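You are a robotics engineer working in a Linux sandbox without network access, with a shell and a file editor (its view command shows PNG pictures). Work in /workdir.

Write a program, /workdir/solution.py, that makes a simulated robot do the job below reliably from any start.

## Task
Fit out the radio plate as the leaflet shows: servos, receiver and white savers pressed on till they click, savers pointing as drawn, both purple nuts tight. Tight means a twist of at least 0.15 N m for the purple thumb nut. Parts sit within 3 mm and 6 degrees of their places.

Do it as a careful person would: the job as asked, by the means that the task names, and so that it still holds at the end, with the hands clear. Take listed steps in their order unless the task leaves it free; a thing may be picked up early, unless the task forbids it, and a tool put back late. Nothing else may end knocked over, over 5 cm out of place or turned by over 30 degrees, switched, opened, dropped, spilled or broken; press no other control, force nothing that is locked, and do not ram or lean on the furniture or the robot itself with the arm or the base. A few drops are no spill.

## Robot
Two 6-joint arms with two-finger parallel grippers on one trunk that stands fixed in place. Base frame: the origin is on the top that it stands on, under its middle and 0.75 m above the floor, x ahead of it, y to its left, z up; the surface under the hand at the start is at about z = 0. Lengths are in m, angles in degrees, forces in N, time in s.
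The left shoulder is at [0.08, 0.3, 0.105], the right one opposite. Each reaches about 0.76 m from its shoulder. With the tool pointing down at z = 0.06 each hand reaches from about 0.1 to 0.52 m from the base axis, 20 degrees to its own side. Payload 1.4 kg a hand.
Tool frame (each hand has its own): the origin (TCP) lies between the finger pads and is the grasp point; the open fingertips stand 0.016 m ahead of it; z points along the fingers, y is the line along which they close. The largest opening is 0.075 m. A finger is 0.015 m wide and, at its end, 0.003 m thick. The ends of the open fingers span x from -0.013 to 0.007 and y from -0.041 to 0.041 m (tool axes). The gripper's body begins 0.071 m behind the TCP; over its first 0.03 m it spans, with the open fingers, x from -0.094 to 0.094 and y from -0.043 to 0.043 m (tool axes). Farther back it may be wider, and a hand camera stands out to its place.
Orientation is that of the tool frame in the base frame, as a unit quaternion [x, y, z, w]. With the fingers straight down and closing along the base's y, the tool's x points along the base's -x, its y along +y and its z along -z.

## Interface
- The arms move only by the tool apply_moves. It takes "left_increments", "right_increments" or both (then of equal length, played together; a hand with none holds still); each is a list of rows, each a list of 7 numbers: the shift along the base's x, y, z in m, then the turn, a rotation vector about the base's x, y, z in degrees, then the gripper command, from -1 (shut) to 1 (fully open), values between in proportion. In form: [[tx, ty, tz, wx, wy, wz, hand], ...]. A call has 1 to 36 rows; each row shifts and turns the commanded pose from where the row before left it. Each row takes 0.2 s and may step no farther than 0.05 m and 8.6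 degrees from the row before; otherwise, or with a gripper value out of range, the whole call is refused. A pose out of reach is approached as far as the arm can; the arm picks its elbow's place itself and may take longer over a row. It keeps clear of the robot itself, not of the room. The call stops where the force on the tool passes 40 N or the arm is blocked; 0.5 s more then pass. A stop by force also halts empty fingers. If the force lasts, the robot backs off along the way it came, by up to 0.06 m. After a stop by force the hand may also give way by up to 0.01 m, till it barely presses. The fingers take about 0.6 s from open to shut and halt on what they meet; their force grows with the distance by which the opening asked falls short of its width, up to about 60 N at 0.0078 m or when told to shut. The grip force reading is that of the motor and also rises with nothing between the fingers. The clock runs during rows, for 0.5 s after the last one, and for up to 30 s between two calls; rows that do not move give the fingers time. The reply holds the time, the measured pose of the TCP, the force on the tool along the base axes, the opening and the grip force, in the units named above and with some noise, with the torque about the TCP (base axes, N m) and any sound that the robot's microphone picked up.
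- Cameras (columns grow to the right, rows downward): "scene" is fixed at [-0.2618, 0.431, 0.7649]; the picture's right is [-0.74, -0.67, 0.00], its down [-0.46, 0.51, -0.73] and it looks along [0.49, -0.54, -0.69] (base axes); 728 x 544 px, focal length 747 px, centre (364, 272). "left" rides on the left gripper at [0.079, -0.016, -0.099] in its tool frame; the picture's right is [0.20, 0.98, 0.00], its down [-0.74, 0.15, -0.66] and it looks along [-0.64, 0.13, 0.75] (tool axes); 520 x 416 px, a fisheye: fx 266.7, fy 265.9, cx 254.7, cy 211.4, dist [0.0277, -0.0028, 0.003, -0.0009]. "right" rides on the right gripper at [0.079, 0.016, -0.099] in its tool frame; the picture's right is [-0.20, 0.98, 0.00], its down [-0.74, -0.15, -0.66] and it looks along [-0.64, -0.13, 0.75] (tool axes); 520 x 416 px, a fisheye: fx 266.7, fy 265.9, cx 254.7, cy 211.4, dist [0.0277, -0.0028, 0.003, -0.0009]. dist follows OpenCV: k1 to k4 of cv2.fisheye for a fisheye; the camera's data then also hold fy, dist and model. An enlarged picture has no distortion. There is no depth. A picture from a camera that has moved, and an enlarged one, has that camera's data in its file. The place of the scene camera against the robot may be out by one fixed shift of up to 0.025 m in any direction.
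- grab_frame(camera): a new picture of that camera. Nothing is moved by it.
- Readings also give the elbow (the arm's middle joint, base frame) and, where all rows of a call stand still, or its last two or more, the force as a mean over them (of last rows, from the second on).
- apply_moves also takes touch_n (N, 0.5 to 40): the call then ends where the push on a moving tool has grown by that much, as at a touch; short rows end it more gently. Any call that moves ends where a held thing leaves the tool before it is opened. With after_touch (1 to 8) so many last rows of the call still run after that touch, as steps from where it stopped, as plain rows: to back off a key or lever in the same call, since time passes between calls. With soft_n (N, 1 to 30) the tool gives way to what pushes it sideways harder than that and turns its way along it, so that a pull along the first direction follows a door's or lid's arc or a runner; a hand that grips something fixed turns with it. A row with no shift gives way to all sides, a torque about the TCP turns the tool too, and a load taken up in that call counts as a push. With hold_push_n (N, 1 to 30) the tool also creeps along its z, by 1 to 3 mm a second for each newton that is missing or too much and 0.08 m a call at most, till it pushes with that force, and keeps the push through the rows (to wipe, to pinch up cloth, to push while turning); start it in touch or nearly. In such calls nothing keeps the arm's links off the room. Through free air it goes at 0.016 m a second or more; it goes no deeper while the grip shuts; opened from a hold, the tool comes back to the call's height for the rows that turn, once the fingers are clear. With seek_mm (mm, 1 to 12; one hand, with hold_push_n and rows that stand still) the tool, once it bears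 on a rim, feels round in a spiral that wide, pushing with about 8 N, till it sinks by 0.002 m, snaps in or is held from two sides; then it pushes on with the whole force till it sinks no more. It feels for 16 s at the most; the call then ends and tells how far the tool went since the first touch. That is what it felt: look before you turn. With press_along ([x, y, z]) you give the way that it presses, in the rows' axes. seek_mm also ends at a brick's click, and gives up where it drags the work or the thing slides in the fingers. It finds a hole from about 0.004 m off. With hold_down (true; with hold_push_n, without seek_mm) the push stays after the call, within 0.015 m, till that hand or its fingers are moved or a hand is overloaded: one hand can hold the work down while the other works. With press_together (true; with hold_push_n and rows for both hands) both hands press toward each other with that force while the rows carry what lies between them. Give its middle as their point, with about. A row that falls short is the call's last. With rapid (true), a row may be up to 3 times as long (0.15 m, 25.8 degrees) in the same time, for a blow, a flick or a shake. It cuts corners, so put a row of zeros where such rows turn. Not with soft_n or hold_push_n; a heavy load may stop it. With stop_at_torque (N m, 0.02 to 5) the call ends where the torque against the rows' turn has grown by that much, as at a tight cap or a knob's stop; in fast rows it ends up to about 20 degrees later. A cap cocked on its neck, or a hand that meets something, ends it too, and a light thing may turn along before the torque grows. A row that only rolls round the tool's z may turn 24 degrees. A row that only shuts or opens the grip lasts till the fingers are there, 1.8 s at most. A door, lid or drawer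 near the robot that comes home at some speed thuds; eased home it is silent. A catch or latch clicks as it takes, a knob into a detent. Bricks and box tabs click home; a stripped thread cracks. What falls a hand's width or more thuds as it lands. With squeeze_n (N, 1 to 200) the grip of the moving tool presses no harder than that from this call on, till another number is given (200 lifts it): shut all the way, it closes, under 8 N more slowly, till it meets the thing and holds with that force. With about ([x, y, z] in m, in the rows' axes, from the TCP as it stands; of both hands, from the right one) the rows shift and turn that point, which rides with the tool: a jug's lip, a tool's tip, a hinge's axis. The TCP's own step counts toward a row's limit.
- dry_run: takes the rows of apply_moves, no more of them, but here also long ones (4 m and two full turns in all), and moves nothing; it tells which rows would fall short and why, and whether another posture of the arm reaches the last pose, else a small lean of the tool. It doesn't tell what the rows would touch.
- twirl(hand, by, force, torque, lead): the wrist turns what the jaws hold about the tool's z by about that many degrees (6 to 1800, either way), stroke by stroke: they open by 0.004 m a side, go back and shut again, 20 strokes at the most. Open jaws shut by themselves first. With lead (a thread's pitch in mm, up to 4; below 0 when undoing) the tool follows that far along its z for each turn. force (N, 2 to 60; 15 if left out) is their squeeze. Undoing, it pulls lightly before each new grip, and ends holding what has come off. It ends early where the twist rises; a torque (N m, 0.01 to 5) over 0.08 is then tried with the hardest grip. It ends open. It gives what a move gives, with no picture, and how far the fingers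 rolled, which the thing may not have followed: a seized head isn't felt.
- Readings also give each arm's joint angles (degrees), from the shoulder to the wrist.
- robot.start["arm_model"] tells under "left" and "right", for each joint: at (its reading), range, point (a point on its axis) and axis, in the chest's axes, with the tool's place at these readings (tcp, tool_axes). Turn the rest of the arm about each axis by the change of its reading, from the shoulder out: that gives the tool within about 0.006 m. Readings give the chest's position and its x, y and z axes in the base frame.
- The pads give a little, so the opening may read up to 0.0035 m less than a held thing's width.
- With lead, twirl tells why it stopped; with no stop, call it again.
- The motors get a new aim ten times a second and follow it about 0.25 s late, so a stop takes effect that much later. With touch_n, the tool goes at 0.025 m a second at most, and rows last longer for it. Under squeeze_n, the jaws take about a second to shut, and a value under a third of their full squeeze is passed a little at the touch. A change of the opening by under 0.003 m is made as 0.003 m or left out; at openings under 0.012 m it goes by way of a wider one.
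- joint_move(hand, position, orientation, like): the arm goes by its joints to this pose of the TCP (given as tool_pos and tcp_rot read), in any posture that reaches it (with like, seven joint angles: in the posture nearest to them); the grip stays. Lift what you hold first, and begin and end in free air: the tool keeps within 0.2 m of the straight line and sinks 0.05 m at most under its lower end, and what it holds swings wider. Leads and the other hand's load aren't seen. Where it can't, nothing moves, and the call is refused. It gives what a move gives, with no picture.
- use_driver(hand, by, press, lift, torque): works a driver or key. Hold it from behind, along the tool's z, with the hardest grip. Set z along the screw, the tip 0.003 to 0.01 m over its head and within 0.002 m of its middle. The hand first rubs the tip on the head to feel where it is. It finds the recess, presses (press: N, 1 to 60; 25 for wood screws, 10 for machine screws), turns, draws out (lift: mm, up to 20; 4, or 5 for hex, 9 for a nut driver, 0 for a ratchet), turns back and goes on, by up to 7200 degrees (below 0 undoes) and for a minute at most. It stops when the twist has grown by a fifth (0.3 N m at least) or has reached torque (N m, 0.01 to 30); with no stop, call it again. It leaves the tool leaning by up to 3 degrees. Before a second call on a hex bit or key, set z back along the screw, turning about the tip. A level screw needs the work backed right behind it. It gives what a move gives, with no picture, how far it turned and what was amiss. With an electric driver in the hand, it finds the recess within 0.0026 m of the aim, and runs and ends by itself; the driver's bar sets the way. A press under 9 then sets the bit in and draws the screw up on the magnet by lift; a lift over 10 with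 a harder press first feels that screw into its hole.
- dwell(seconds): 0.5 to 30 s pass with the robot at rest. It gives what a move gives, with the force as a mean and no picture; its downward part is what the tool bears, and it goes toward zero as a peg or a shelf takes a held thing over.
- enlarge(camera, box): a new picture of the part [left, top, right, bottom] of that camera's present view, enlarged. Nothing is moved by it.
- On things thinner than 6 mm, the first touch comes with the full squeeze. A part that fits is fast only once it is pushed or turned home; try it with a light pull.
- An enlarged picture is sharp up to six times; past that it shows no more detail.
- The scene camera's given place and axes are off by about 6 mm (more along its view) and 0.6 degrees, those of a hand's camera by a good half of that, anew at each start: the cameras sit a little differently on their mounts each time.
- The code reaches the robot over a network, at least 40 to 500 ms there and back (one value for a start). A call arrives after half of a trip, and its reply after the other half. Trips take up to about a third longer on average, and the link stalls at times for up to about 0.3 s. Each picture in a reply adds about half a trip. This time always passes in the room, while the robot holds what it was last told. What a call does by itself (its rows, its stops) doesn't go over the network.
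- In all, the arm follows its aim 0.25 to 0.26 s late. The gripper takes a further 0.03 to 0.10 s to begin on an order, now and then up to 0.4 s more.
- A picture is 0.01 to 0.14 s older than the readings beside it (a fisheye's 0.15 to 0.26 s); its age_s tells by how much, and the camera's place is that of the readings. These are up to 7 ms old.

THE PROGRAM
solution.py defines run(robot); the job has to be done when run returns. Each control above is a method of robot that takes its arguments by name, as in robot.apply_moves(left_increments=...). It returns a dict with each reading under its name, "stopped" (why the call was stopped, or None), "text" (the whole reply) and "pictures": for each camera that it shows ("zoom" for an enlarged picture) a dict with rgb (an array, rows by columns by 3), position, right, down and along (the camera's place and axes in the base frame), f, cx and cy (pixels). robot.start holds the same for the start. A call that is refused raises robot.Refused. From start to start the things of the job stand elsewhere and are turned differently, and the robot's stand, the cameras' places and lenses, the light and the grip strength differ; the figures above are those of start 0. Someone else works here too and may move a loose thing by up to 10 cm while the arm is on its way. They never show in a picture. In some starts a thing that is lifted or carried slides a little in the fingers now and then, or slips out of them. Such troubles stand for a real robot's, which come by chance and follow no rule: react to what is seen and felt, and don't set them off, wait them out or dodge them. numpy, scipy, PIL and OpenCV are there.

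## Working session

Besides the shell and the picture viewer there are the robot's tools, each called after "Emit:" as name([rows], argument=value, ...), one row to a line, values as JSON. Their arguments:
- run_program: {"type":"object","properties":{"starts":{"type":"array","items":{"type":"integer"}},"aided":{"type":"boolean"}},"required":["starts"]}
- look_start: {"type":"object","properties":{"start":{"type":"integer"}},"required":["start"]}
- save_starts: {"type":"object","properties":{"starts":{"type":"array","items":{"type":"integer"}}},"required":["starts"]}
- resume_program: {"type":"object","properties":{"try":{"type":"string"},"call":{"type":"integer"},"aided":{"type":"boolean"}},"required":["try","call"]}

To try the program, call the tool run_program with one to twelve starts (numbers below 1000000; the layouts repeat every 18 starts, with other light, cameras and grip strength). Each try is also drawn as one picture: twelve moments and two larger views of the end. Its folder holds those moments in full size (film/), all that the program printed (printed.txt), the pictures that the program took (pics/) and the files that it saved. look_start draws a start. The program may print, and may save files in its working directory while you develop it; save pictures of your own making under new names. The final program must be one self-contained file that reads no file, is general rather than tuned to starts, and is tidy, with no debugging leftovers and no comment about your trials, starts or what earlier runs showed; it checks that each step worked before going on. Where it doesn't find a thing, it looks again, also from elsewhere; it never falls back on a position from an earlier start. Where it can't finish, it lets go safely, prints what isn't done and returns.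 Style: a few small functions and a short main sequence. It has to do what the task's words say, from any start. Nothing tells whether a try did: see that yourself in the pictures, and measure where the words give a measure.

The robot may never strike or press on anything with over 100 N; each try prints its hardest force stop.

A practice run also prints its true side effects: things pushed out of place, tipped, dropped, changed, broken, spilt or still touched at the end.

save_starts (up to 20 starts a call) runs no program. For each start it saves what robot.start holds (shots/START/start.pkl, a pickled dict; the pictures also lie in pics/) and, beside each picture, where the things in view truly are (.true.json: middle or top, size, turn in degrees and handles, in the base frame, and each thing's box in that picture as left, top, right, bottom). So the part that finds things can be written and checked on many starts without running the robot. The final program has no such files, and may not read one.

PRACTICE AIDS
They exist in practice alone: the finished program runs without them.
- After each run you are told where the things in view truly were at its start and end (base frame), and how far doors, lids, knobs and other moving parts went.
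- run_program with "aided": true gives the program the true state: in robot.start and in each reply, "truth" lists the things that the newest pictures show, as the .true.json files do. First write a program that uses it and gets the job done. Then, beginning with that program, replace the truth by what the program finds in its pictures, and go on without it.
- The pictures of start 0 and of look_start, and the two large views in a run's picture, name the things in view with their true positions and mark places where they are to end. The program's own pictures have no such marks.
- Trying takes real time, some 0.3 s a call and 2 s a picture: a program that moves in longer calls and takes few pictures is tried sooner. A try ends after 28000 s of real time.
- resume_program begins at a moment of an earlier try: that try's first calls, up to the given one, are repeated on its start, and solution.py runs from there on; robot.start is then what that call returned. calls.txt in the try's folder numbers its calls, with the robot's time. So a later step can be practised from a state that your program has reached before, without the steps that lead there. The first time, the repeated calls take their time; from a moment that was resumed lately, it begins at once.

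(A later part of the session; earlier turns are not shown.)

```bash
cd /workdir; cat src/d_arm.py
```

```text
# ---------------------------------------------------------------- cameras and arms

FULL_OPENING = 0.075
JOINT_PLAY = np.radians([[-0.42, -1.4, -1.25, -0.6, -0.65, -0.58], [0.42, 0.95, 0.55, 0.95, 0.75, 0.6]])
GIVE = np.array([2.5, 8, 6, 4, 4, 4])
EASING = (1, 1, 0.8, 0.6, 0.4, 0.3, 0.2, 0.1, 0.05, 0, 0)
STIFFNESS = np.array([80, 80, 80, 18, 15, 10])  # N m for each radian


def between(a, b):
    """Evenly spaced joint angles from a (left out) to b."""
    return list(np.linspace(a, b, int(np.abs((b - a) / np.radians([4, 4, 4, 5, 5, 7])).max()) + 2)[1:])


class Camera:
    """Its place is `mount` from where it is carried; `screens` are things that hide some of its view."""
    tool, screens = np.eye(4), []

    def __init__(self, robot, name):
        self.robot, self.name, self.lens = robot, name, robot.start["pictures"][name]
        self.mount = given_pose(self.lens)

    def picture(self):
        return View(self.robot.grab_frame(camera=self.name)["pictures"][self.name], self.tool @ self.mount)

    def clear_pixels(self, view):
        return np.ones(view.rgb.shape[:2], bool)

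    def zoom(self, points, margin):
        """An enlarged picture of these points and `margin` metres around them."""
        whole = View(self.lens, self.tool @ self.mount)
        pixels = whole.pixels(points).clip(0, whole.size - 1)
        half = np.ptp(pixels, axis=0).max() / 2 + margin * whole.focal[0] / norm(np.mean(points, axis=0) - whole.eye)
        half = np.clip(half, 42, whole.size[1] / 2 - 1)
        middle = ((pixels.min(0) + pixels.max(0)) / 2).clip(half, whole.size - 1 - half)
        reply = self.robot.enlarge(camera=self.name, box=[int(v) for v in (*middle - half, *middle + half)])
        return View(reply["pictures"]["zoom"], whole.pose)


class Arm(Camera):
    """Works in true poses: the offsets of its foot and joints are allowed for, and so is their friction."""

    def __init__(self, robot, side):
        super().__init__(robot, side)
        self.reply, self.outward = robot.start, 1 if side == "left" else -1
        self.foot = self.given_foot = FOOT * [1, self.outward, 1]
        self.offsets, self.joint_play, self.opening, self.clicks = np.zeros(6), JOINT_PLAY.copy(), FULL_OPENING, 0
        self.aim = self.read_pose = self.pose_in(robot.start)
        self.mount = inv(self.read_pose) @ self.mount
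        self.parked, self.calibrated, self.carry = True, False, None

    def pose_in(self, reply):
        return pose(reply[self.name + "_tool_pos"], Rotation.from_quat(reply[self.name + "_tcp_rot"]).as_matrix())

    def call(self, control, **arguments):
        self.reply = getattr(self.robot, control)(**arguments)
        heard = " ".join(line for line in self.reply["text"].splitlines() if line.startswith("heard"))
        self.clicks += heard.count("snap") - heard.count("pop")
        self.read_pose = self.pose_in(self.reply)
        return self.reply

    @property
    def joints(self):
        return joints_for(self.given_foot, self.read_pose) + self.offsets

    @property
    def command(self):
        return joints_for(self.given_foot, self.aim) + self.offsets

    @property
    def tool(self):
        return tool_at(self.foot, self.joints)

    @property
    def width(self):
        return self.reply[self.name + "_width"]

    @property
    def screens(self):
        return [(fingers_shape(self.width), self.tool)]

    def clear_pixels(self, view):
        """The pixels that the hand does not cover."""
        covered = np.zeros(view.rgb.shape[:2], np.uint8)
        covered[int(0.75 * len(covered)):] = 1
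        for finger in np.split(hand_points(self.width)[len(HAND_BODY):], 2):
            cv2.fillConvexPoly(covered, cv2.convexHull(np.int32(view.pixels(put(self.tool, finger)))), 1)
        return cv2.dilate(covered, np.ones((7, 7))) == 0

    def first_doubt(self):
        """Covariance of the joints' and the foot's offsets: at the start the tool is about where it is read."""
        causes = np.block([[3 * DEG * np.eye(6), np.zeros((6, 3))],
                           [-3 * DEG * jacobian(self.foot, self.joints)[:3], 5 * MM * np.eye(3)]])
        return causes @ causes.T

    def reaches(self, T, margin=4 * DEG):
        """Joint angles for a tool pose, or None."""
        q = joints_for(self.foot, T)
        read = q - self.offsets
        return q if np.all((read > JOINT_RANGE[:, 0] + margin) & (read < JOINT_RANGE[:, 1] - margin)) else None

    def play(self, rows, **options):
        """Plays rows of steps; tells whether all of them ran."""
        grip = 2 * self.opening / FULL_OPENING - 1
        reply = self.call("apply_moves", **{self.name + "_increments": [[*row, grip] for row in rows]}, **options)
        complete = not reply["stopped"] and "out of reach" not in reply["text"]
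        if not complete:
            self.relax()
        return complete

    def relax(self):
        """Makes the pose that the arm is in its command, after the robot has changed that by itself."""
        self.aim = self.read_pose
        with suppress(self.robot.Refused):
            self.call("joint_move", hand=self.name, position=list(self.aim[:3, 3]),
                      orientation=list(Rotation.from_matrix(self.aim[:3, :3]).as_quat()),
                      like=list(self.reply[self.name + "_joint angles"]))

    def send(self, commands, **options):
        """Plays joint commands; tells whether all of them ran."""
        rows = []
        for q in commands:
            step = gap(self.aim, tool_at(self.given_foot, np.clip(q - self.offsets, *(JOINT_RANGE + [DEG, -DEG]).T)))
            count = int(max(norm(step[:3]) / 0.045, norm(step[3:]) / (8 * DEG))) + 1
            rows += [np.r_[step[:3], step[3:] / DEG] / count] * count
            self.aim = nudge(self.aim, step)
        return all(self.play(rows[first:first + 36], **options) for first in range(0, len(rows), 36))

    def follow(self, path, **options):
        """Moves through true joint angles. A joint first gives a little, then slips, so its command leads it."""
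        q = self.joints
        lead = self.command - q
        low, high = np.minimum(self.joint_play[0], lead), np.maximum(self.joint_play[1], lead)
        commands = []
        for step in np.diff([q, *path], axis=0):
            if np.abs(step).max() > DEG:
                low, high = self.joint_play
            q, lead = q + step, np.clip(lead + GIVE * step, low, high)
            commands.append(q + lead)
        return self.send(commands + commands[-1:] * 3, **options)

    def glide(self, T, pace=6 * MM):
        """Moves the tool in a straight line."""
        start = self.tool
        step = gap(start, T)
        count = int(max(norm(step[:3]) / pace, norm(step[3:]) / (3 * DEG))) + 1
        return self.follow([joints_for(self.foot, nudge(start, step * (k + 1) / count)) for k in range(count)])

    def land(self, T, tolerance, tries=6):
        """Comes down on T with a short run-up of every joint, learning their play, till it is near enough sideways."""
        q = joints_for(self.foot, T)
        run_up = np.linalg.solve(jacobian(self.foot, q), [0, 0, -10 * MM, 0, 0, 0])
        run_up[[0, 1, 4, 5]] = np.maximum(run_up[[0, 1, 4, 5]], 0) + DEG
        way = (run_up > 0).astype(int), np.arange(6)
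        for attempt in range(tries):
            back = run_up + np.sign(run_up) * np.ptp(JOINT_PLAY, axis=0)
            if not self.send([q + self.joint_play[way] - back * share for share in EASING]):
                raise Setback("a move was cut short")
            if norm(gap(self.tool, T)[:3]) > 0.02:
                break
            self.joint_play[way] += 0.6 * np.clip(q - self.joints, -0.6 * DEG, 0.6 * DEG)
            self.joint_play = self.joint_play.clip(JOINT_PLAY - 0.8 * DEG, JOINT_PLAY + 0.8 * DEG)
            if norm(gap(self.tool, T)[:3] * [1, 1, 0.35]) < tolerance * (1 + 0.12 * attempt):
                return
        if norm(gap(self.tool, T)[:3] * [1, 1, 0.5]) > 5 * MM:
            raise Setback("something is in the way")

    def lower(self, T):
        """Glides down to T or till it bears on something, making up for the height that the joints miss."""
        goal = T
        for _ in range(3):
            self.glide(goal, 3 * MM)
            missed = T[2, 3] - self.tool[2, 3]
            say('lower', missed / MM)
            if missed < -9 * MM:
                raise Setback("something is in the way")
            if self.reply[self.name + "_contact_force"][2] > 7:
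                return self.relax()
            if abs(missed) < 2.5 * MM:
                return
            goal = raised(goal, 0.6 * np.clip(missed, -6 * MM, 6 * MM))

    def back_off(self):
        """Lifts the hand; where the robot itself is over it, it slants toward its own side and ahead."""
        for ahead, out in ((0, 0), (0, 0.03), (0.02, 0.03), (0.03, 0)):
            if self.glide(pose((ahead, out * self.outward, 0.03)) @ self.tool):
                return

    def press(self, force):
        """Pushes straight down for a moment: each joint is led by as much as its share of the force bends it."""
        rest, lead = self.command, -jacobian(self.foot, self.joints)[2] * force / STIFFNESS
        self.send([rest + lead * share for share in (0.25, 0.5, 0.75, 1, 1, 1, 1, 1, 0.6, 0.3, 0, 0)])

    def grip(self, opening):
        self.opening = min(opening, FULL_OPENING)
        self.play(np.zeros((3, 6)))

    def find_mount(self):
        """Finds how the camera sits on the hand from the outline of the fingers."""
        sightings = []
        for opening in (0.015, 0.042, FULL_OPENING):
            self.grip(opening)
            shape = fingers_shape(self.width)
            view = self.zoom(put(self.tool, shape.hull[shape.hull[:, 2] > -0.02]), 8 * MM)
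            view.pose = self.mount
            sightings.append((shape, view))
        shape, view = sightings[0]
        guesses = [pose(self.mount[:3, 2] * depth * MM) for depth in (-10, -5, 0, 5, 10)]
        starts = [recognise(shape, [T], view, 10 * MM, trust(4, 0.3)).pose for T in guesses]
        self.mount = inv(best_of(Match(sightings, T, trust(4, 0.3), np.eye(4)) for T in starts).pose) @ self.mount
```

```bash
cd /workdir; cat src/i_carry.py
```

```text
# ---------------------------------------------------------------- picking and placing

OVER_THE_STUDS = 0.1
AIMS = np.vstack([np.zeros((4, 2)), circle(0, 0, 0.8, 4), circle(0, 0, 1.5, 6)]) * MM


class Carry:
    """A part that an arm has picked up. `seen` is its pose in the tool's frame as the camera has it."""

    def __init__(self, bench, part, arm, grasp, lean, twist):
        self.bench, self.part, self.arm, self.grasp = bench, part, arm, grasp
        arm.opening, self.depth_error, self.clicks_before = grasp.opening, 0.0, arm.clicks
        bench.travel(arm, raised(askew(arm, part.pose @ grasp.pose, lean, twist), part.hover(grasp)))
        bench.see_loose(arm, part)
        taken_at, too_deep = self.take(lean, twist)
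        say('too deep %.1f' % (too_deep / MM))
        if grasp in part.fitting_grasps and abs(too_deep) > 4.5 * MM:
            arm.glide(taken_at, 3 * MM)
            self.let_go(0.016)
            part.pose = raised(part.pose, max(too_deep, -2 * MM))
            self.take(lean, twist)

    def take(self, lean, twist):
        """Grips and lifts the part; gives where the tool took it, and how much too deep it is in the fingers."""
        arm, part, grasp = self.arm, self.part, self.grasp
        T = askew(arm, part.pose @ grasp.pose, lean, twist)
        arm.land(raised(T, part.hover(grasp) - 0.016), 1.2 * MM)
        arm.lower(T)
        arm.grip(0)
        if abs(arm.width - grasp.width + MM) > 3 * MM:
            raise Setback("the grasp missed")
        meant = inv(askew(arm, part.pose @ grasp.pose, lean, 0)) @ part.pose
        arm.carry, self.seen, taken_at = self, meant, arm.tool
        arm.glide(raised(taken_at, 0.03))
        self.look()
        return taken_at, (taken_at @ (self.seen - meant))[2, 3]

    @property
    def held(self):
        return pose(self.depth_error * unit(self.seen[:3, 3] - self.arm.mount[:3, 3])) @ self.seen

    @property
    def clicked(self):
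        return self.arm.clicks > self.clicks_before

    def look(self):
        self.seen = self.bench.see_held(self.arm, self.part, self.seen)

    def let_go(self, room):
        self.arm.carry = None
        self.arm.grip(self.arm.width + room)
        self.arm.glide(raised(self.arm.tool, 0.033))

    def draw_out(self, height):
        """Lifts the part; a nut is first turned back, in case its thread has caught."""
        arm = self.arm
        if self.part.threaded:
            arm.glide(turned(arm.tool, 12 * DEG * Z, (arm.tool @ self.held)[:3, 3]))
        return arm.glide(raised(arm.tool, height), 3 * MM)

    def set_down(self, T):
        arm = self.arm
        self.bench.travel(arm, raised(T, 0.03) @ inv(self.held))
        with suppress(Setback):
            self.look()
            arm.land(raised(T, 0.005) @ inv(self.held), 3 * MM)
        arm.glide(raised(T, -0.002) @ inv(self.held), 2 * MM)
        arm.relax()
        self.part.pose = T
        self.let_go(0.016)

    def put_aside(self):
        """Sets the part down on a free spot, in whichever way suits the arm best."""
        part, obstacles = self.part, self.bench.obstacles(self.part)
        places = [T for spot in free_spots(obstacles, part) for T in part.lyings(spot, part.rests)]
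        if not places:
            raise Setback("no room to put it down")
        self.set_down(min(places, key=lambda T: stance_cost(self.arm, T @ inv(self.held), self.grasp, obstacles, 0.03)))

    def offset(self, place):
        """Looks how the part stands against a place on the plate."""
        self.look()
        self.plate = self.bench.see_plate(self.arm, screens=[(self.part.shape, self.arm.tool @ self.seen)], near=place)
        return gap(place, inv(self.plate) @ self.arm.tool @ self.held)

    def approach(self, place):
        """Brings the part high over its place, and from there straight down."""
        T = self.bench.plate @ place @ inv(self.held)
        self.bench.travel(self.arm, raised(T, self.part.entry + 0.012), T[2, 3] - place[2, 3] + OVER_THE_STUDS)
        self.offset(place)
        self.part.pose = self.bench.plate @ place
        self.arm.glide(raised(self.plate @ place, self.part.entry + 0.012) @ inv(self.held))

    def line_up(self, place, aim):
        """Holds the part just over the mouth of its place; gives its height."""
        for attempt in range(4):
            self.arm.land(self.plate @ pose((*aim, self.part.entry + 0.003)) @ place @ inv(self.held), 0.6 * MM)
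            off = self.offset(place)
            if norm(off[:2] - aim) < (0.8 + 0.15 * attempt) * MM and norm(off[3:]) < 2 * DEG:
                break
        return off[2]

    def enter(self, place):
        """Feeds the part into the mouth of its place, and gives its height there.

        If it catches, it stands on the rim, which tells how far the camera is out; it is lifted for another try."""
        arm, entry = self.arm, self.part.entry
        inside = entry - (MM if self.part.threaded else min(3 * MM, entry / 3))
        for aim in AIMS:
            height = self.line_up(place, aim)
            arm.glide(raised(arm.tool, entry - height - 0.006), 1.5 * MM)
            *aside, height = self.offset(place)[:3]
            if norm(aside) < 4 * MM and height < inside:
                return height
            if norm(aside) < 4 * MM and abs(height - entry) > MM:
                self.depth_error = np.clip(self.depth_error + 1.2 * (height - entry), -3 * MM, 4 * MM)
            self.draw_out(max(0, entry - height) + 0.004)
        raise Setback("it does not go in")

    def seat(self, place):
        """Takes the part down to its seat."""
        for _ in range(2):
            height = self.enter(place)
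            self.arm.glide(raised(self.arm.tool, -height - 0.002), 3 * MM)
            self.arm.press(12 if self.part.clicks else 4)
            if self.clicked or norm(self.offset(place)[:3]) < 5 * MM:
                return
            self.draw_out(self.part.entry + 0.004)
        raise Setback("it does not go home")

    def take_higher(self):
        """Lets the seated part settle and grips it higher up, in case the fingertips bear on the plate."""
        higher = raised(self.arm.tool, 3.5 * MM)
        self.arm.grip(self.grasp.opening)
        self.arm.glide(raised(higher, 0.012), 3 * MM)
        self.arm.land(higher, 1 * MM, 3)
        self.arm.grip(0)
        self.arm.glide(raised(self.arm.tool, -2 * MM), 1.5 * MM)

    def click(self):
        """Pushes harder and harder till the part clicks."""
        for push, force in enumerate((18, 24, 18, 24, 30)):
            if push == 2 and not self.clicked:
                self.take_higher()
            if not self.clicked:
                self.arm.press(force)


def fetch(bench, part, place):
    """Gets the part into a hand that can put it in its place. A grasp counts as poor till it has served."""
    for _ in range(6):
        bench.search([part])
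        if part.pose is None:
            raise Setback("it is not to be found")
        arm, grasp, slant, stop = plan(bench.arms, part, bench.plate @ place, bench.obstacles(part))
        say('PLAN', part.name, arm.name, grasp.tilt, slant, None if stop is None else stop[:3, 3] / MM)
        if not arm.calibrated:
            bench.look_about(arm)
            continue
        doubt = 5 + grasp.drawback
        part.discourage(grasp, doubt)
        carry = Carry(bench, part, arm, grasp, *slant)
        if stop is None:
            return carry
        carry.set_down(stop)
        part.discourage(grasp, -doubt)
    raise Setback("no good hold on it")


def fit(bench, part, place):
    """Puts a part in its place, presses it home, and checks that it stays there."""
    carry = fetch(bench, part, place)
    arm, obstacles = carry.arm, bench.obstacles(part)
    place = min(part.twins(place), key=lambda twin: stance_cost(
        arm, bench.plate @ twin @ inv(carry.held), carry.grasp, obstacles, part.entry + 0.012))
    carry.approach(place)
    carry.seat(place)
    if part.clicks:
        carry.click()
    carry.let_go(0.008)
    if part.clicks and not carry.clicked:
        raise Setback("it has not clicked")
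    if part.swivels or not part.clicks:
        bench.see_placed(arm, part, place)
    part.place = place
```

```bash
cd /workdir; cat src/f_parts.py
```

```text
# ---------------------------------------------------------------- the parts and how they can be held

UPRIGHT = np.eye(4)
ROLLS = [turned(UPRIGHT, k * np.pi / 2 * Y, 14.5 * MM * Z) for k in (1, -1, 2)]
PRINTED_AREA = np.dstack([*np.meshgrid(np.arange(-6, 6, 0.25), np.arange(-23, 23, 0.25)), np.full((184, 48), 29)]) * MM
STEEP_TILTS = (0, -15, 15, -30, 30, -40, 40, -45, 45)
ON_ITS_SIDE = [pose((-way * 19 * MM, 0, 10 * MM), turn(way * np.pi / 2 * Y)) for way in (1, -1)]


class Grasp:
    """A pose of the tool in a part's frame. The fingertips straddle `point` and stay `floor` above the table."""

    def __init__(self, rest, point, heading, tilt, width, floor):
        axes = turn(heading * DEG * Z) @ turn(tilt * DEG * Y) @ DOWN
        tip = np.r_[put(rest, np.array(point) * MM)[:2], (floor + 6 * abs(np.sin(tilt * DEG))) * MM]
        self.pose = inv(rest) @ pose(tip - axes @ [-MM, 0, FINGERTIP], axes)
        self.rest, self.tilt, self.width, self.drawback = rest, tilt, width * MM, 0.0
        self.opening = min(self.width + 16 * MM, FULL_OPENING)


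def grasps(rest, point, headings, width, floor, tilts=(0, -12, 12, -24, 24)):
    return [Grasp(rest, point, heading, tilt, width, floor) for heading in headings for tilt in tilts]


def tipped(shape, angle):
    """How a shape lies that has tipped over about its x by this many degrees."""
    T = pose(axes=turn(angle * DEG * X))
    return raised(T, -put(T, shape.hull)[:, 2].min())


class Part:
    """It is fitted with one of `holds`; `spares` only serve to move it about on the table.

    `symmetry` counts the turns at which it looks the same; `entry` is how far it goes down into its place.
    Besides upright it can lie in `rests`, and in `rolls`, which only its print tells from upright.
    One that `swivels` has a round hub, so neither the fingers nor its seat set the way it points."""

    def __init__(self, name, shape, holds, spares, symmetry, entry, rests=(), rolls=(), clicks=False, swivels=False,
                 threaded=False):
        self.name, self.shape, self.symmetry = name, shape, symmetry
        self.grasps, self.fitting_grasps = holds + spares, [grasp for grasp in holds if abs(grasp.tilt) <= 12]
        self.entry, self.clicks, self.swivels, self.threaded = entry * MM, clicks, swivels, threaded
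        self.rests, self.unlike_rests, self.rolls = [UPRIGHT, *rests, *rolls], [UPRIGHT, *rests], rolls
        self.colour, self.radius = name.split()[0], norm(shape.hull - shape.middle).max()
        self.pose = self.place = None

    def discourage(self, grasp, amount):
        """Adds to the drawback of a grasp and of those like it."""
        for other in self.grasps:
            other.drawback += amount * max(0, 1 - norm(gap(grasp.pose, other.pose) / np.repeat([0.04, 50 * DEG], 3)))

    def hover(self, grasp):
        """How far above a grasp the open fingers are well clear of the part."""
        top, tip = put(grasp.rest, self.shape.hull)[:, 2].max(), put(grasp.rest @ grasp.pose, FINGERTIP * Z)[2]
        return max(0.03, top - tip + 0.012)

    def twins(self, T):
        return [T @ flat(0, 0, 2 * np.pi * k / self.symmetry) for k in range(self.symmetry)]

    def lyings(self, spot, rests, step=12):
        """The ways in which it may lie with its middle over a spot on the table."""
        return [flat(*spot[:2], yaw * DEG) @ pose(-put(rest, self.shape.middle) * [1, 1, 0]) @ rest
                for rest in rests for yaw in range(0, 360 // (self.symmetry if len(rests) == 1 else 1), step)]

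    def match_about(self, spot, view, reach, prior, screens):
        """The best match near a spot, in whichever way it lies."""
        return best_of(recognise(self.shape, self.lyings(spot, [rest]), view, reach, prior, screens, finalists=8)
                       for rest in self.unlike_rests)

    def merit_of(self, match, view):
        """A match counts for less if the colour goes on beyond its outline, as on a piece of something bigger."""
        outside = np.ones(view.rgb.shape[:2], np.uint8)
        cv2.fillConvexPoly(outside, cv2.convexHull(np.int32(view.pixels(put(match.pose, self.shape.hull)))), 0)
        beyond = cv2.distanceTransform(outside, cv2.DIST_L2, 3) * norm(match.pose[:3, 3] - view.eye) / view.focal[0]
        own, around = view.colour[outside == 0], view.colour[(beyond > 2 * MM) & (beyond < 6 * MM)]
        if not len(own) or not len(around):
            return 0.0
        own = np.median(own.real) + 1j * np.median(own.imag)
        return match.merit * (1 - 2.5 * (np.abs(around - own) < 0.22 * abs(own)).mean())

    def rolled_as_printed(self, T, view):
        """The roll of T that has the print where it shows, or else out of sight, on a side rather than below."""
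        def likelihood(rolled):
            points = put(rolled, PRINTED_AREA)
            if unit(view.eye - points.mean((0, 1))) @ rolled[:3, 2] < 0.4:
                return 0.015 + 0.001 * round(rolled[2, 2])
            light = view.sample(view.tones[..., 0], points, 1).astype(np.float32)
            return (cv2.morphologyEx(light, cv2.MORPH_BLACKHAT, np.ones((9, 9))) > 0.03 * light).mean()

        return max((T @ roll for roll in (UPRIGHT, *self.rolls)), key=likelihood) if self.rolls else T

    @property
    def middle(self):
        return put(self.pose, self.shape.middle)

    def rest_of(self, T):
        return max(self.rests, key=lambda rest: rest[2, :3] @ T[2, :3])

    def levelled(self, T):
        """The nearest pose in which the part lies level."""
        M = T[:3, :3] @ self.rest_of(T)[:3, :3].T
        axes = turn(np.arctan2(M[1, 0] - M[0, 1], M[0, 0] + M[1, 1]) * Z) @ self.rest_of(T)[:3, :3]
        return pose(put(T, self.shape.middle) - axes @ self.shape.middle, axes)


def servo(colour):
    shape, holds, spares = servo_shape(), grasps(UPRIGHT, (0, 2, 0), (90, 270), 20, 29.5), []
    for rest in ON_ITS_SIDE:
        spares += grasps(rest, (0, 0, 27.1), (0, 180), 54, 2.5, STEEP_TILTS)
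        spares += grasps(rest, (0, 12, 19), (90, 270), 38, 4) + grasps(rest, (0, -10, 22), (90, 270), 43.5, 3)
        spares += grasps(rest, (0, 0, 12), [180 * (rest[0, 2] > 0)], 40, 4, (0, -12, 12))
    on_end_or_head = [tipped(shape, angle) for angle in (75, -75, -168)]
    for rest in on_end_or_head:
        spares += grasps(rest, (0, 0, 20), (90, 270), 20, 13, STEEP_TILTS)
    return Part(colour + " servo", shape, holds, spares, 1, 25.5, ON_ITS_SIDE + on_end_or_head, clicks=True)


def receiver():
    holds = grasps(UPRIGHT, (0, 0, 0), (90, 270), 26, 9.5) + grasps(UPRIGHT, (0, 0, 0), (0, 180), 36, 9.5)
    return Part("green receiver", receiver_shape(), holds, [], 1, 6, clicks=True)


def battery():
    shape, holds = battery_shape(), grasps(UPRIGHT, (0, 0, 0), (90, 270), 29, 12.5)
    on_end = tipped(shape, 90)
    spares = grasps(on_end, (0, 0, 14.5), (90, 270), 29, 22, STEEP_TILTS)
    for rest in (UPRIGHT, *ROLLS):
        spares += grasps(rest, (0, 0, 14.5), (0, 180), 52, 8, STEEP_TILTS)
        spares += [grasp for y in (-14, 14) for grasp in grasps(rest, (0, y, 14.5), (90, 270), 29, 10, (0, -24, 24))]
    return Part("orange battery", shape, holds, spares, 2, 9, [on_end], ROLLS)


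def bar():
    holds = grasps(UPRIGHT, (0, 0, 0), (90, 270), 18, 1.5)
    spares = [grasp for y in (-33, -18, 18, 33) for grasp in grasps(UPRIGHT, (0, y, 0), (90, 270), 18, 2)]
    return Part("yellow bar", bar_shape(), holds, spares, 2, 17.5)


def nut():
    holds = grasps(UPRIGHT, (0, 0, 0), range(0, 360, 30), 24, 5)
    return Part("purple nut", nut_shape(), holds, [], 12, 9.5, threaded=True)


def saver():
    """Its arm has to show beside the fingers; with that pointing at the camera, its distance is hard to tell."""
    holds = grasps(UPRIGHT, (0, 0, 0), [*range(-15, 200, 30), 270], 15, 4.5)
    part = Part("white saver", saver_shape(), holds, [], 1, 5.5, clicks=True, swivels=True)
    for heading, amount in ((90, 8), (270, 3), (-15, 1.5), (195, 1.5)):
        part.discourage(Grasp(UPRIGHT, (0, 0, 0), heading, 0, 15, 4.5), amount)
    return part


def in_plate(x, y, z):
    return pose(np.array([x, y, z]) * MM)


# ---------------------------------------------------------------- choosing grasps

REGRASP_COST = 10.0
SLANTS = ((0, 0, 0), (10, 5, 0), (10, 0, -10), (10, 0, 10), (20, 10, 0), (22, 0, -20), (22, 0, 20))  # cost, lean, twist


def stance_cost(arm, T, grasp, obstacles, lift):
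    """What speaks against holding the tool at T and `lift` above it; infinite if that cannot be done."""
    low = arm.reaches(T) if T[2, 2] < -0.6 else None
    high = None if low is None else arm.reaches(raised(T, lift))
    if high is None:
        return np.inf
    depth, risk = obstacles.risk(arm, low, hand_points(grasp.opening))
    depth = max(depth, 0.005 - room_from_robot(arm, high))
    slack = np.minimum([low, high] - JOINT_RANGE[:, 0], JOINT_RANGE[:, 1] - [low, high]).min(0)
    strain = (1 - slack / np.radians([15, 15, 25, 15, 15, 15])).clip(0).sum()
    cost = risk * (1 + risk / 50) + 3 * strain + 5 * (1 + T[2, 2]) + 2 * (not arm.calibrated)
    return cost if depth <= 0 else cost + 40 + 5 * depth / MM if depth < 0.01 else np.inf


def askew(arm, T, lean, twist):
    """The tool pose leaned about the fingertips, so that the arm need not stretch as far, and twisted about them."""
    tip = put(T, FINGERTIP * Z)
    return turned(turned(T, twist * DEG * Z, tip), lean * DEG * unit(np.cross(tip - arm.foot, Z)), tip)


def best_pick(arm, part, grasp, obstacles):
    """Cost, lean and twist of a pick; where the hand has no room to stand square, the fingers square the part up."""
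    best = np.inf, 0, 0
    for extra, lean, twist in SLANTS if grasp.rest is part.rest_of(part.pose) else ():
        if extra < best[0] and (grasp.width < 0.03 or not twist):
            T = askew(arm, part.pose @ grasp.pose, lean, twist)
            best = min(best, (extra + stance_cost(arm, T, grasp, obstacles, part.hover(grasp)), lean, twist))
    return best


def free_spots(obstacles, part, count=8):
    """Places on the table with room for a part, some way apart."""
    spots = np.array(list(product(np.arange(0.16, 0.42, 0.02), np.arange(-0.5, 0.2, 0.02), [0])))
    room, chosen = obstacles.room[cells(spots)], []
    for spot in spots[np.argsort(-room)][np.sort(-room) < -part.radius - 0.006]:
        if all(norm(spot - other) > 0.07 for other in chosen):
            chosen.append(spot)
    return chosen[:count]


def plan(arms, part, goal, obstacles):
    """The first move of the best way to the goal, with stops on the table to turn the part or change hands.

    Gives the arm, the grasp, its lean and twist, and where to take the part (None for the goal)."""
    now = part.rest_of(part.pose)
    rests = [rest for rest in part.rests if rest is now or rest[2, 2] > now[2, 2] + 0.5]
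    holds = [(arm, grasp) for arm in arms for grasp in part.grasps if any(grasp.rest is rest for rest in rests)]
    drawbacks = np.array([grasp.drawback for _, grasp in holds])
    picks = np.array([best_pick(arm, part, grasp, obstacles) for arm, grasp in holds])
    endings = np.full(len(holds), np.inf)
    for k, (arm, grasp) in enumerate(holds):
        for T in part.twins(goal) if grasp in part.fitting_grasps else ():
            cost = stance_cost(arm, T @ grasp.pose, grasp, obstacles, part.entry + 0.015) + abs(grasp.tilt) / 4
            endings[k] = min(endings[k], cost)
    onward, stops = endings, [None] * len(holds)
    if (picks[:, 0] + drawbacks + endings).min() > REGRASP_COST:
        places = [T for spot in free_spots(obstacles, part) for T in part.lyings(spot, rests, 15)]
        there = np.array([[stance_cost(arm, T @ grasp.pose, grasp, obstacles, 0.03) for arm, grasp in holds]
                          for T in places])
        made_for = np.array([[grasp.rest is part.rest_of(T) for _, grasp in holds] for T in places])
        for _ in range(3 if places else 0):
            by_stop = there + np.where(made_for, there + drawbacks + onward, np.inf).min(1)[:, None] + REGRASP_COST
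            onward = np.minimum(endings, by_stop.min(0))
            stops = [places[k] if better else None for k, better in zip(by_stop.argmin(0), onward < endings)]
    totals = picks[:, 0] + drawbacks + onward
    if not np.isfinite(totals.min()):
        raise Setback("no way to take it to its place")
    return *holds[totals.argmin()], picks[totals.argmin(), 1:], stops[totals.argmin()]
```

```bash
cd /workdir; cat src/g_bench.py
```

```text
# ---------------------------------------------------------------- the bench: what is known, and how to look

FROM_AFAR, ON_TABLE = trust((6, 6, 0.5), (0.8, 0.8, 8)), trust((6, 6, 3), (0.8, 0.8, 8))
IN_HAND = trust((4, 0.5, 4), (1.5, 6, 1.5))
WORKPLACE = 0.6  # things that lie farther than this from the plate belong to other jobs
IN_FRONT = (np.abs(GRID[..., 0] - 0.25) < 0.17) & (np.abs(GRID[..., 1]) < 0.35)
VIEWING_RANGE = np.radians([[-95, -35, 55, 0, 0, -10], [40, 35, 135, 0, 0, 10]])
LOOKOUTS = ((0.38, 0.08), (0.38, 0.3), (0.14, 0.1), (0.3, -0.04), (0.25, 0.45))  # ahead, and out to the arm's side


class Bench:
    """The arms, the plate and the parts. The joints' offsets and the plate's pose are estimated together."""

    def __init__(self, robot, parts):
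        self.parts, self.scene, self.arms = parts, Camera(robot, "scene"), [Arm(robot, "right"), Arm(robot, "left")]
        self.state, self.doubt = np.zeros(21), block_diag(*(arm.first_doubt() for arm in self.arms), np.eye(3))
        self.bare, self.plate_in_doubt = np.zeros(GRID_SIZE, bool), False
        self.random = np.random.default_rng(0)

    @property
    def plate(self):
        return flat(*self.state[18:])

    def things(self, without=None):
        return [(PLATE, self.plate)] + [(part.shape, part.pose if part.place is None else self.plate @ part.place)
                                        for part in self.parts if part is not without and part.pose is not None]

    def obstacles(self, without=None):
        """The arms keep to the strip of table that they and the parts stand on."""
        sideways = [arm.foot[1] + 0.03 * arm.outward for arm in self.arms]
        sideways += [part.middle[1] for part in self.parts if part.pose is not None]
        strip = (GRID[..., 1] > min(sideways) - 0.04) & (GRID[..., 1] < max(sideways) + 0.04)
        robot = [(TRUNK, np.eye(4)), *((PEDESTAL, pose(arm.foot)) for arm in self.arms)]
        return Obstacles(robot + self.things(without), self.bare & strip)

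    @property
    def fitted_plate(self):
        """The plate's model, with the edges hidden that the parts on it hide."""
        shape = copy(PLATE)
        shape.planes = PLATE.planes + [planes @ inv(part.place) for part in self.parts if part.place is not None
                                       for planes in part.shape.planes]
        return shape

    def move(self, arm, goal):
        """Takes the arm to these joint angles through free air."""
        points, part = hand_points(arm.opening), None
        if arm.carry:
            part = arm.carry.part
            points = np.vstack([hand_points(round(arm.width, 3)), put(arm.carry.held, part.shape.hull)])
        if not arm.follow(route(arm, goal, self.obstacles(part), points)) or np.abs(arm.joints - goal).max() > 4 * DEG:
            raise Setback("a move was cut short")

    def park(self, arm):
        if not arm.parked:
            self.move(arm, PARKED)
            arm.parked = True

    def travel(self, arm, T, height=0.0):
        """Takes the tool to a pose, or to a height above it, after the other arm has made way."""
        self.park(self.arms[1 - self.arms.index(arm)])
        goal = arm.reaches(T, margin=DEG)
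        if goal is None:
            raise Setback("out of reach")
        arm.parked = False
        self.move(arm, lifted(arm, goal, height))

    def face(self, arm, target, distance, roll=None):
        """Takes the arm to a safe posture in which the hand points at a target from about this far."""
        obstacles, choices = self.obstacles(), []
        for q in self.random.uniform(*VIEWING_RANGE, (600, 6)):
            q[0], q[5] = q[0] * arm.outward, q[5] + (arm.joints[5] if roll is None else roll)
            ahead, aside, up = (target - linkage(arm.foot, q)[1][3]) @ turn(q[0] * Z)
            q[3] = np.arctan2(-ahead, -up) + np.pi - q[1] - q[2]
            q[4] = np.pi / 2 - np.arctan2(aside, np.hypot(ahead, up) - WRIST)
            q = np.clip(q - arm.offsets, *(JOINT_RANGE + [7 * DEG, -7 * DEG]).T) + arm.offsets
            T = tool_at(arm.foot, q)
            seen_at = put(inv(T), target) - [-0.03, 0, distance]
            if T[2, 3] > 0.15 and norm(seen_at) < 0.3:
                depth, risk = obstacles.risk(arm, q, hand_points(FULL_OPENING))
                wish = norm(seen_at / [0.02, 0.02, 0.04]) + np.arccos(-T[2, 2]) / (20 * DEG)
                choices.append((wish + 5 * risk + 1e3 * (depth > -0.03), q))
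        if not choices:
            raise Setback("no place to look from")
        self.travel(arm, tool_at(arm.foot, min(choices, key=lambda choice: choice[0])[1]))

    def find_plate(self):
        """Finds the plate with the scene camera, swinging the arms out of its view if need be."""
        for swing, arm in product((45, -15), self.arms):
            with suppress(Setback):
                return self.match_plate()
            arm.parked = False
            self.park(arm)
            self.travel(arm, tool_at(arm.foot, PARKED - [swing * DEG * arm.outward, 0, 0, 0, 0, 0]))
        return self.match_plate()

    def match_plate(self):
        """The plate's pose as the scene camera has it."""
        view, shape, prior = self.scene.picture(), self.fitted_plate, trust(15, (1, 1, 8))
        yaws = np.arange(0, 360, 10) * DEG
        match = max((recognise(shape, [flat(x, y, yaw) for yaw in yaws], view, 0.085, prior, finalists=3)
                     for x, y in product((0.12, 0.27, 0.42), np.arange(-0.4, 0.4, 0.15))),
                    key=lambda match: match.score * min(match.support, 250))
        guesses = [match.pose @ flat(x * MM, 0, yaw) for x in (0, -22, 22, -44, 44) for yaw in (0, np.pi)]
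        match = recognise(shape, guesses, self.scene.zoom(put(match.pose, PLATE.hull), 0.05), 0.012, prior, finalists=6)
        view = self.scene.zoom(put(match.pose, PLATE.hull), 0.015)
        match = recognise(shape, [match.pose], view, 0.005, prior)
        if match.score < 0.45:
            raise Setback("the plate is not to be seen")
        self.state[18:] = *match.pose[:2, 3], np.arctan2(*match.pose[1::-1, 0])
        self.doubt[18:], self.doubt[:, 18:] = 0, 0
        self.doubt[18:, 18:] = np.diag([0.015, 0.015, 0.7 * DEG]) ** 2
        return match.pose

    def learn(self, arm, plate_seen):
        """Kalman update from the plate as the arm has just seen it."""
        joints, foot = np.split(9 * self.arms.index(arm) + np.arange(9), [6])
        reading, tool_on_plate = arm.joints - arm.offsets, inv(plate_seen) @ arm.tool

        def error(x):
            return gap(tool_at(arm.given_foot + x[foot], reading + x[joints]), flat(*x[18:]) @ tool_on_plate)

        x, noise = self.state, np.linalg.inv(trust(0.7, 0.25))
        for k in range(4):
            J = np.array([(error(x + 1e-6 * e) - error(x)) / 1e-6 for e in np.eye(21)]).T
            if k == 0 and arm.calibrated:
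                shifted = error(x) @ np.linalg.solve(J @ self.doubt @ J.T + noise, error(x)) > 60
                self.doubt[18:, 18:] += np.diag([1, 1, 10]) ** 2 * (0.02 if shifted else 0.0003) ** 2
            gain = self.doubt @ J.T @ np.linalg.inv(J @ self.doubt @ J.T + noise)
            x = self.state - gain @ (error(x) + J @ (self.state - x))
        self.state, self.doubt = x, self.doubt - gain @ J @ self.doubt
        arm.offsets, arm.foot = x[joints], arm.given_foot + x[foot]
        return arm.tool @ inv(tool_on_plate)

    def see_plate(self, arm, reach=0.008, screens=(), near=None):
        """The plate's pose as this arm's camera has it; `near` is the place on it that matters."""
        deck = np.c_[rectangle(0, 0, 96, 44), np.full(4, DECK)] * MM
        if near is not None:
            deck[:, 0] = deck[:, 0].clip(*np.clip(near[0, 3], -0.04, 0.04) + [-0.056, 0.056])
        view = arm.zoom(put(self.plate, deck), reach)
        guesses, prior = [self.plate], trust(4, 1)
        if reach > 0.015:
            shifts = product(*[(0, -0.5 * reach, 0.5 * reach)[:3 if reach > 0.03 else 1]] * 2, (0, -0.012, 0.012))
            guesses = [pose(shift) @ self.plate @ flat(0, 0, yaw * DEG)
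                       for shift in shifts for yaw in (0, -4, 4, -8, 8)]
            reach, prior = max(0.5 * reach, 0.02), trust(15, 4)
        shape, screens = self.fitted_plate, [*arm.screens, *screens]
        match = recognise(shape, guesses, view, reach, prior, screens, finalists=8)
        if match.score < 0.64:
            starts = [pose(3 * MM * way) @ self.plate for way in (0 * X, X, -X, Y, -Y, -Z)]
            match = best_of([match, *(Match([(shape, view)], T, prior, None, screens) for T in starts)])
        self.plate_in_doubt = match.score < 0.55 or match.support < 60
        if match.score < (0.5 if len(guesses) > 1 else 0.45) or match.support < 60:
            raise Setback("the plate is not where it was")
        return self.learn(arm, match.pose)

    def calibrate(self, arm):
        """Learns the arm's offsets from several views of the plate, and fixes those that would shift the map."""
        if arm.calibrated:
            return
        arm.find_mount()
        reaches = [0.08, 0.04, 0.02, 0.02, 0.02, 0.02]
        for roll, distance in [(0, 0.2), (-45, 0.16), (-90, 0.12), (10, 0.12), (50, 0.2), (90, 0.12)] * 2:
            with suppress(Setback):
                if reaches:
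                    self.face(arm, put(self.plate, DECK * MM * Z), distance, roll * DEG)
                    self.see_plate(arm, reaches[0])
                    reaches.pop(0)
        if reaches:
            raise Setback("the plate is not to be seen")
        for k in 9 * self.arms.index(arm) + np.array([0, 6, 7]):
            self.doubt = self.doubt - np.outer(self.doubt[k], self.doubt[k]) / self.doubt[k, k]
        arm.calibrated = True

    def map_table(self, camera):
        """Adds the table that a camera sees to the map of what is bare; gives the picture and the table's pixels."""
        view, known = camera.picture(), self.bare if self.bare.any() else IN_FRONT
        wood = wood_in(view, GRID[known], camera.clear_pixels(view))
        seen = cv2.erode(np.uint8(view.sample(wood, GRID, False) & view.overlooks(GRID)), disc(6 * MM))
        labels = cv2.connectedComponents(seen)[1]
        self.bare |= np.isin(labels, labels[known & (seen > 0)])
        self.bare |= cv2.dilate(height_map(self.things()), disc(14 * MM)) > 0
        return view, wood

    def survey(self, camera):
        """Looks for the parts that are missing, and for those whose places show empty."""
        view, wood = self.map_table(camera)
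        for part in self.parts:
            if part.place is None and not any(arm.carry and arm.carry.part is part for arm in self.arms):
                spots = [spot for spot in patches(view, wood, part.colour, part.shape)
                         if norm(spot - self.plate[:3, 3]) < WORKPLACE]
                if part.pose is None:
                    self.identify(camera, part, spots)
                elif view.sample(wood, part.middle, False) and all(norm(spot - part.middle) > 0.025 for spot in spots):
                    self.identify(camera, part, [part.middle, *spots])

    def identify(self, camera, part, spots):
        """Takes a closer look at the spots where nothing is known to be, for the one that has the part's shape."""
        taken, best, reach = height_map(self.things(part)) > 0, 0.56, max(0.012, part.radius / 2)
        known = [put(T, shape.middle) for shape, T in self.things(part)]
        for spot in [spot for spot in spots if not taken[cells(spot[None])]][:4]:
            view = camera.zoom([spot], part.radius + reach + 0.004)
            match = part.match_about(spot, view, reach, FROM_AFAR, camera.screens)
            say('identify', part.name, spot / MM, '%.2f/%d' % (match.score, match.support))
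            middle, merit = put(match.pose, part.shape.middle), part.merit_of(match, view)
            if merit > best and all(norm(middle - other) > 0.018 for other in known):
                part.pose, best = part.levelled(match.pose), merit
            if best > 0.65:
                return

    def search(self, parts):
        """Looks about, with one camera after the other, till these parts are found."""
        self.survey(self.scene)
        for arm, lookout in product(self.arms, LOOKOUTS):
            if all(part.pose is not None for part in parts):
                return
            self.look_out(arm, *lookout)
            self.survey(self.scene)

    def look_out(self, arm, ahead, out):
        self.calibrate(arm)
        self.face(arm, np.array([ahead, out * arm.outward, 0]), 0.22)
        self.survey(arm)

    def look_about(self, arm):
        for lookout in LOOKOUTS[:3]:
            self.look_out(arm, *lookout)

    def get_ready(self):
        """Finds the plate, ties the right arm and the scene camera to it, and finds the parts."""
        arm, scene_on_plate = self.arms[0], inv(self.find_plate()) @ self.scene.mount
        self.scene.mount = self.plate @ scene_on_plate
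        self.map_table(self.scene)
        self.calibrate(arm)
        self.park(arm)
        self.scene.mount = self.plate @ scene_on_plate
        self.bare[:] = False
        self.survey(self.scene)
        self.look_about(arm)
        self.arms[1].parked = False
        self.search(self.parts)

    def take_stock(self):
        """Gets the arms out of the way and looks where things are now."""
        for arm in self.arms:
            self.park(arm)
        for afresh in (False, True):
            if self.plate_in_doubt and self.arms[0].calibrated:
                with suppress(Setback):
                    if afresh:
                        self.park(self.arms[0])
                        self.find_plate()
                    self.face(self.arms[0], put(self.plate, DECK * MM * Z), 0.16)
                    self.see_plate(self.arms[0], 0.025)

    def see_loose(self, arm, part, reach=0.02):
        """Measures a part on the table from close by."""
        view, before = arm.zoom(put(part.pose, part.shape.hull), reach), part.pose
        guesses = [raised(turned(before, yaw * DEG * Z, part.middle), z * MM) for yaw in (0, -8, 8) for z in (0, -5, 5)]
        match = recognise(part.shape, guesses, view, reach, ON_TABLE, arm.screens, finalists=6)
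        other = part.match_about(part.middle, view, reach, ON_TABLE, arm.screens)
        say('loose', part.name, '%.2f %.2f' % (match.score, other.score), gap(match.pose, other.pose) / U)
        match = other if other.score > match.score + 0.03 else match
        found = part.merit_of(match, view) > 0.45
        part.pose = part.rolled_as_printed(part.levelled(match.pose), view) if found else None
        if part.pose is None or norm(gap(before, part.pose)[3:]) > 20 * DEG:
            raise Setback("it does not lie as it did")

    def see_held(self, arm, part, held):
        """The part's pose in the tool's frame."""
        view = arm.zoom(put(arm.tool @ held, part.shape.hull), 6 * MM)
        view.pose = arm.mount
        screens = [(fingers_shape(arm.width), np.eye(4)), (PLATE, inv(arm.tool) @ self.plate)]
        match = recognise(part.shape, [held], view, 3 * MM, IN_HAND, screens, held)
        if match.score < 0.6:
            guesses = [turned(raised(held, z * MM), pitch * DEG * Y, 10 * MM * Z)
                       for z in (-5, 0, 5) for pitch in range(-30, 31, 6)]
            match = best_of([match, recognise(part.shape, guesses, view, 8 * MM, IN_HAND, screens, held)])
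        if part.swivels:
            match = swivelled(part.shape, match, view, IN_HAND, screens)
        if match.score < 0.4 or part.swivels and match.support < 135:
            raise Setback("it is not in the fingers as it should be")
        return match.pose

    def see_placed(self, arm, part, place):
        """Checks a part that has been let go at its place; how far it is from the camera is the least sure."""
        plate = self.see_plate(arm, screens=[(part.shape, self.plate @ place)], near=place)
        view = arm.zoom(put(plate @ place, part.shape.hull), 8 * MM)
        guesses = [raised(plate @ place, z * MM) for z in (0, 5, 10)]
        screens = [*arm.screens, (PLATE, plate)]
        match = recognise(part.shape, guesses, view, 4 * MM, trust(4, 4), screens)
        if part.swivels:
            match = swivelled(part.shape, match, view, trust(4, (1, 1, 4)), screens)
        part.pose = self.plate @ inv(plate) @ match.pose
        off, ray = gap(plate @ place, match.pose), unit(match.pose[:3, 3] - view.eye)
        say('placed', off / U, norm(off[:3] - 0.6 * (off[:3] @ ray) * ray) / MM)
        if norm(off[:3] - 0.6 * (off[:3] @ ray) * ray) > 3 * MM or norm(off[3:]) > 5 * DEG:
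            raise Setback("it does not lie in its place")
```

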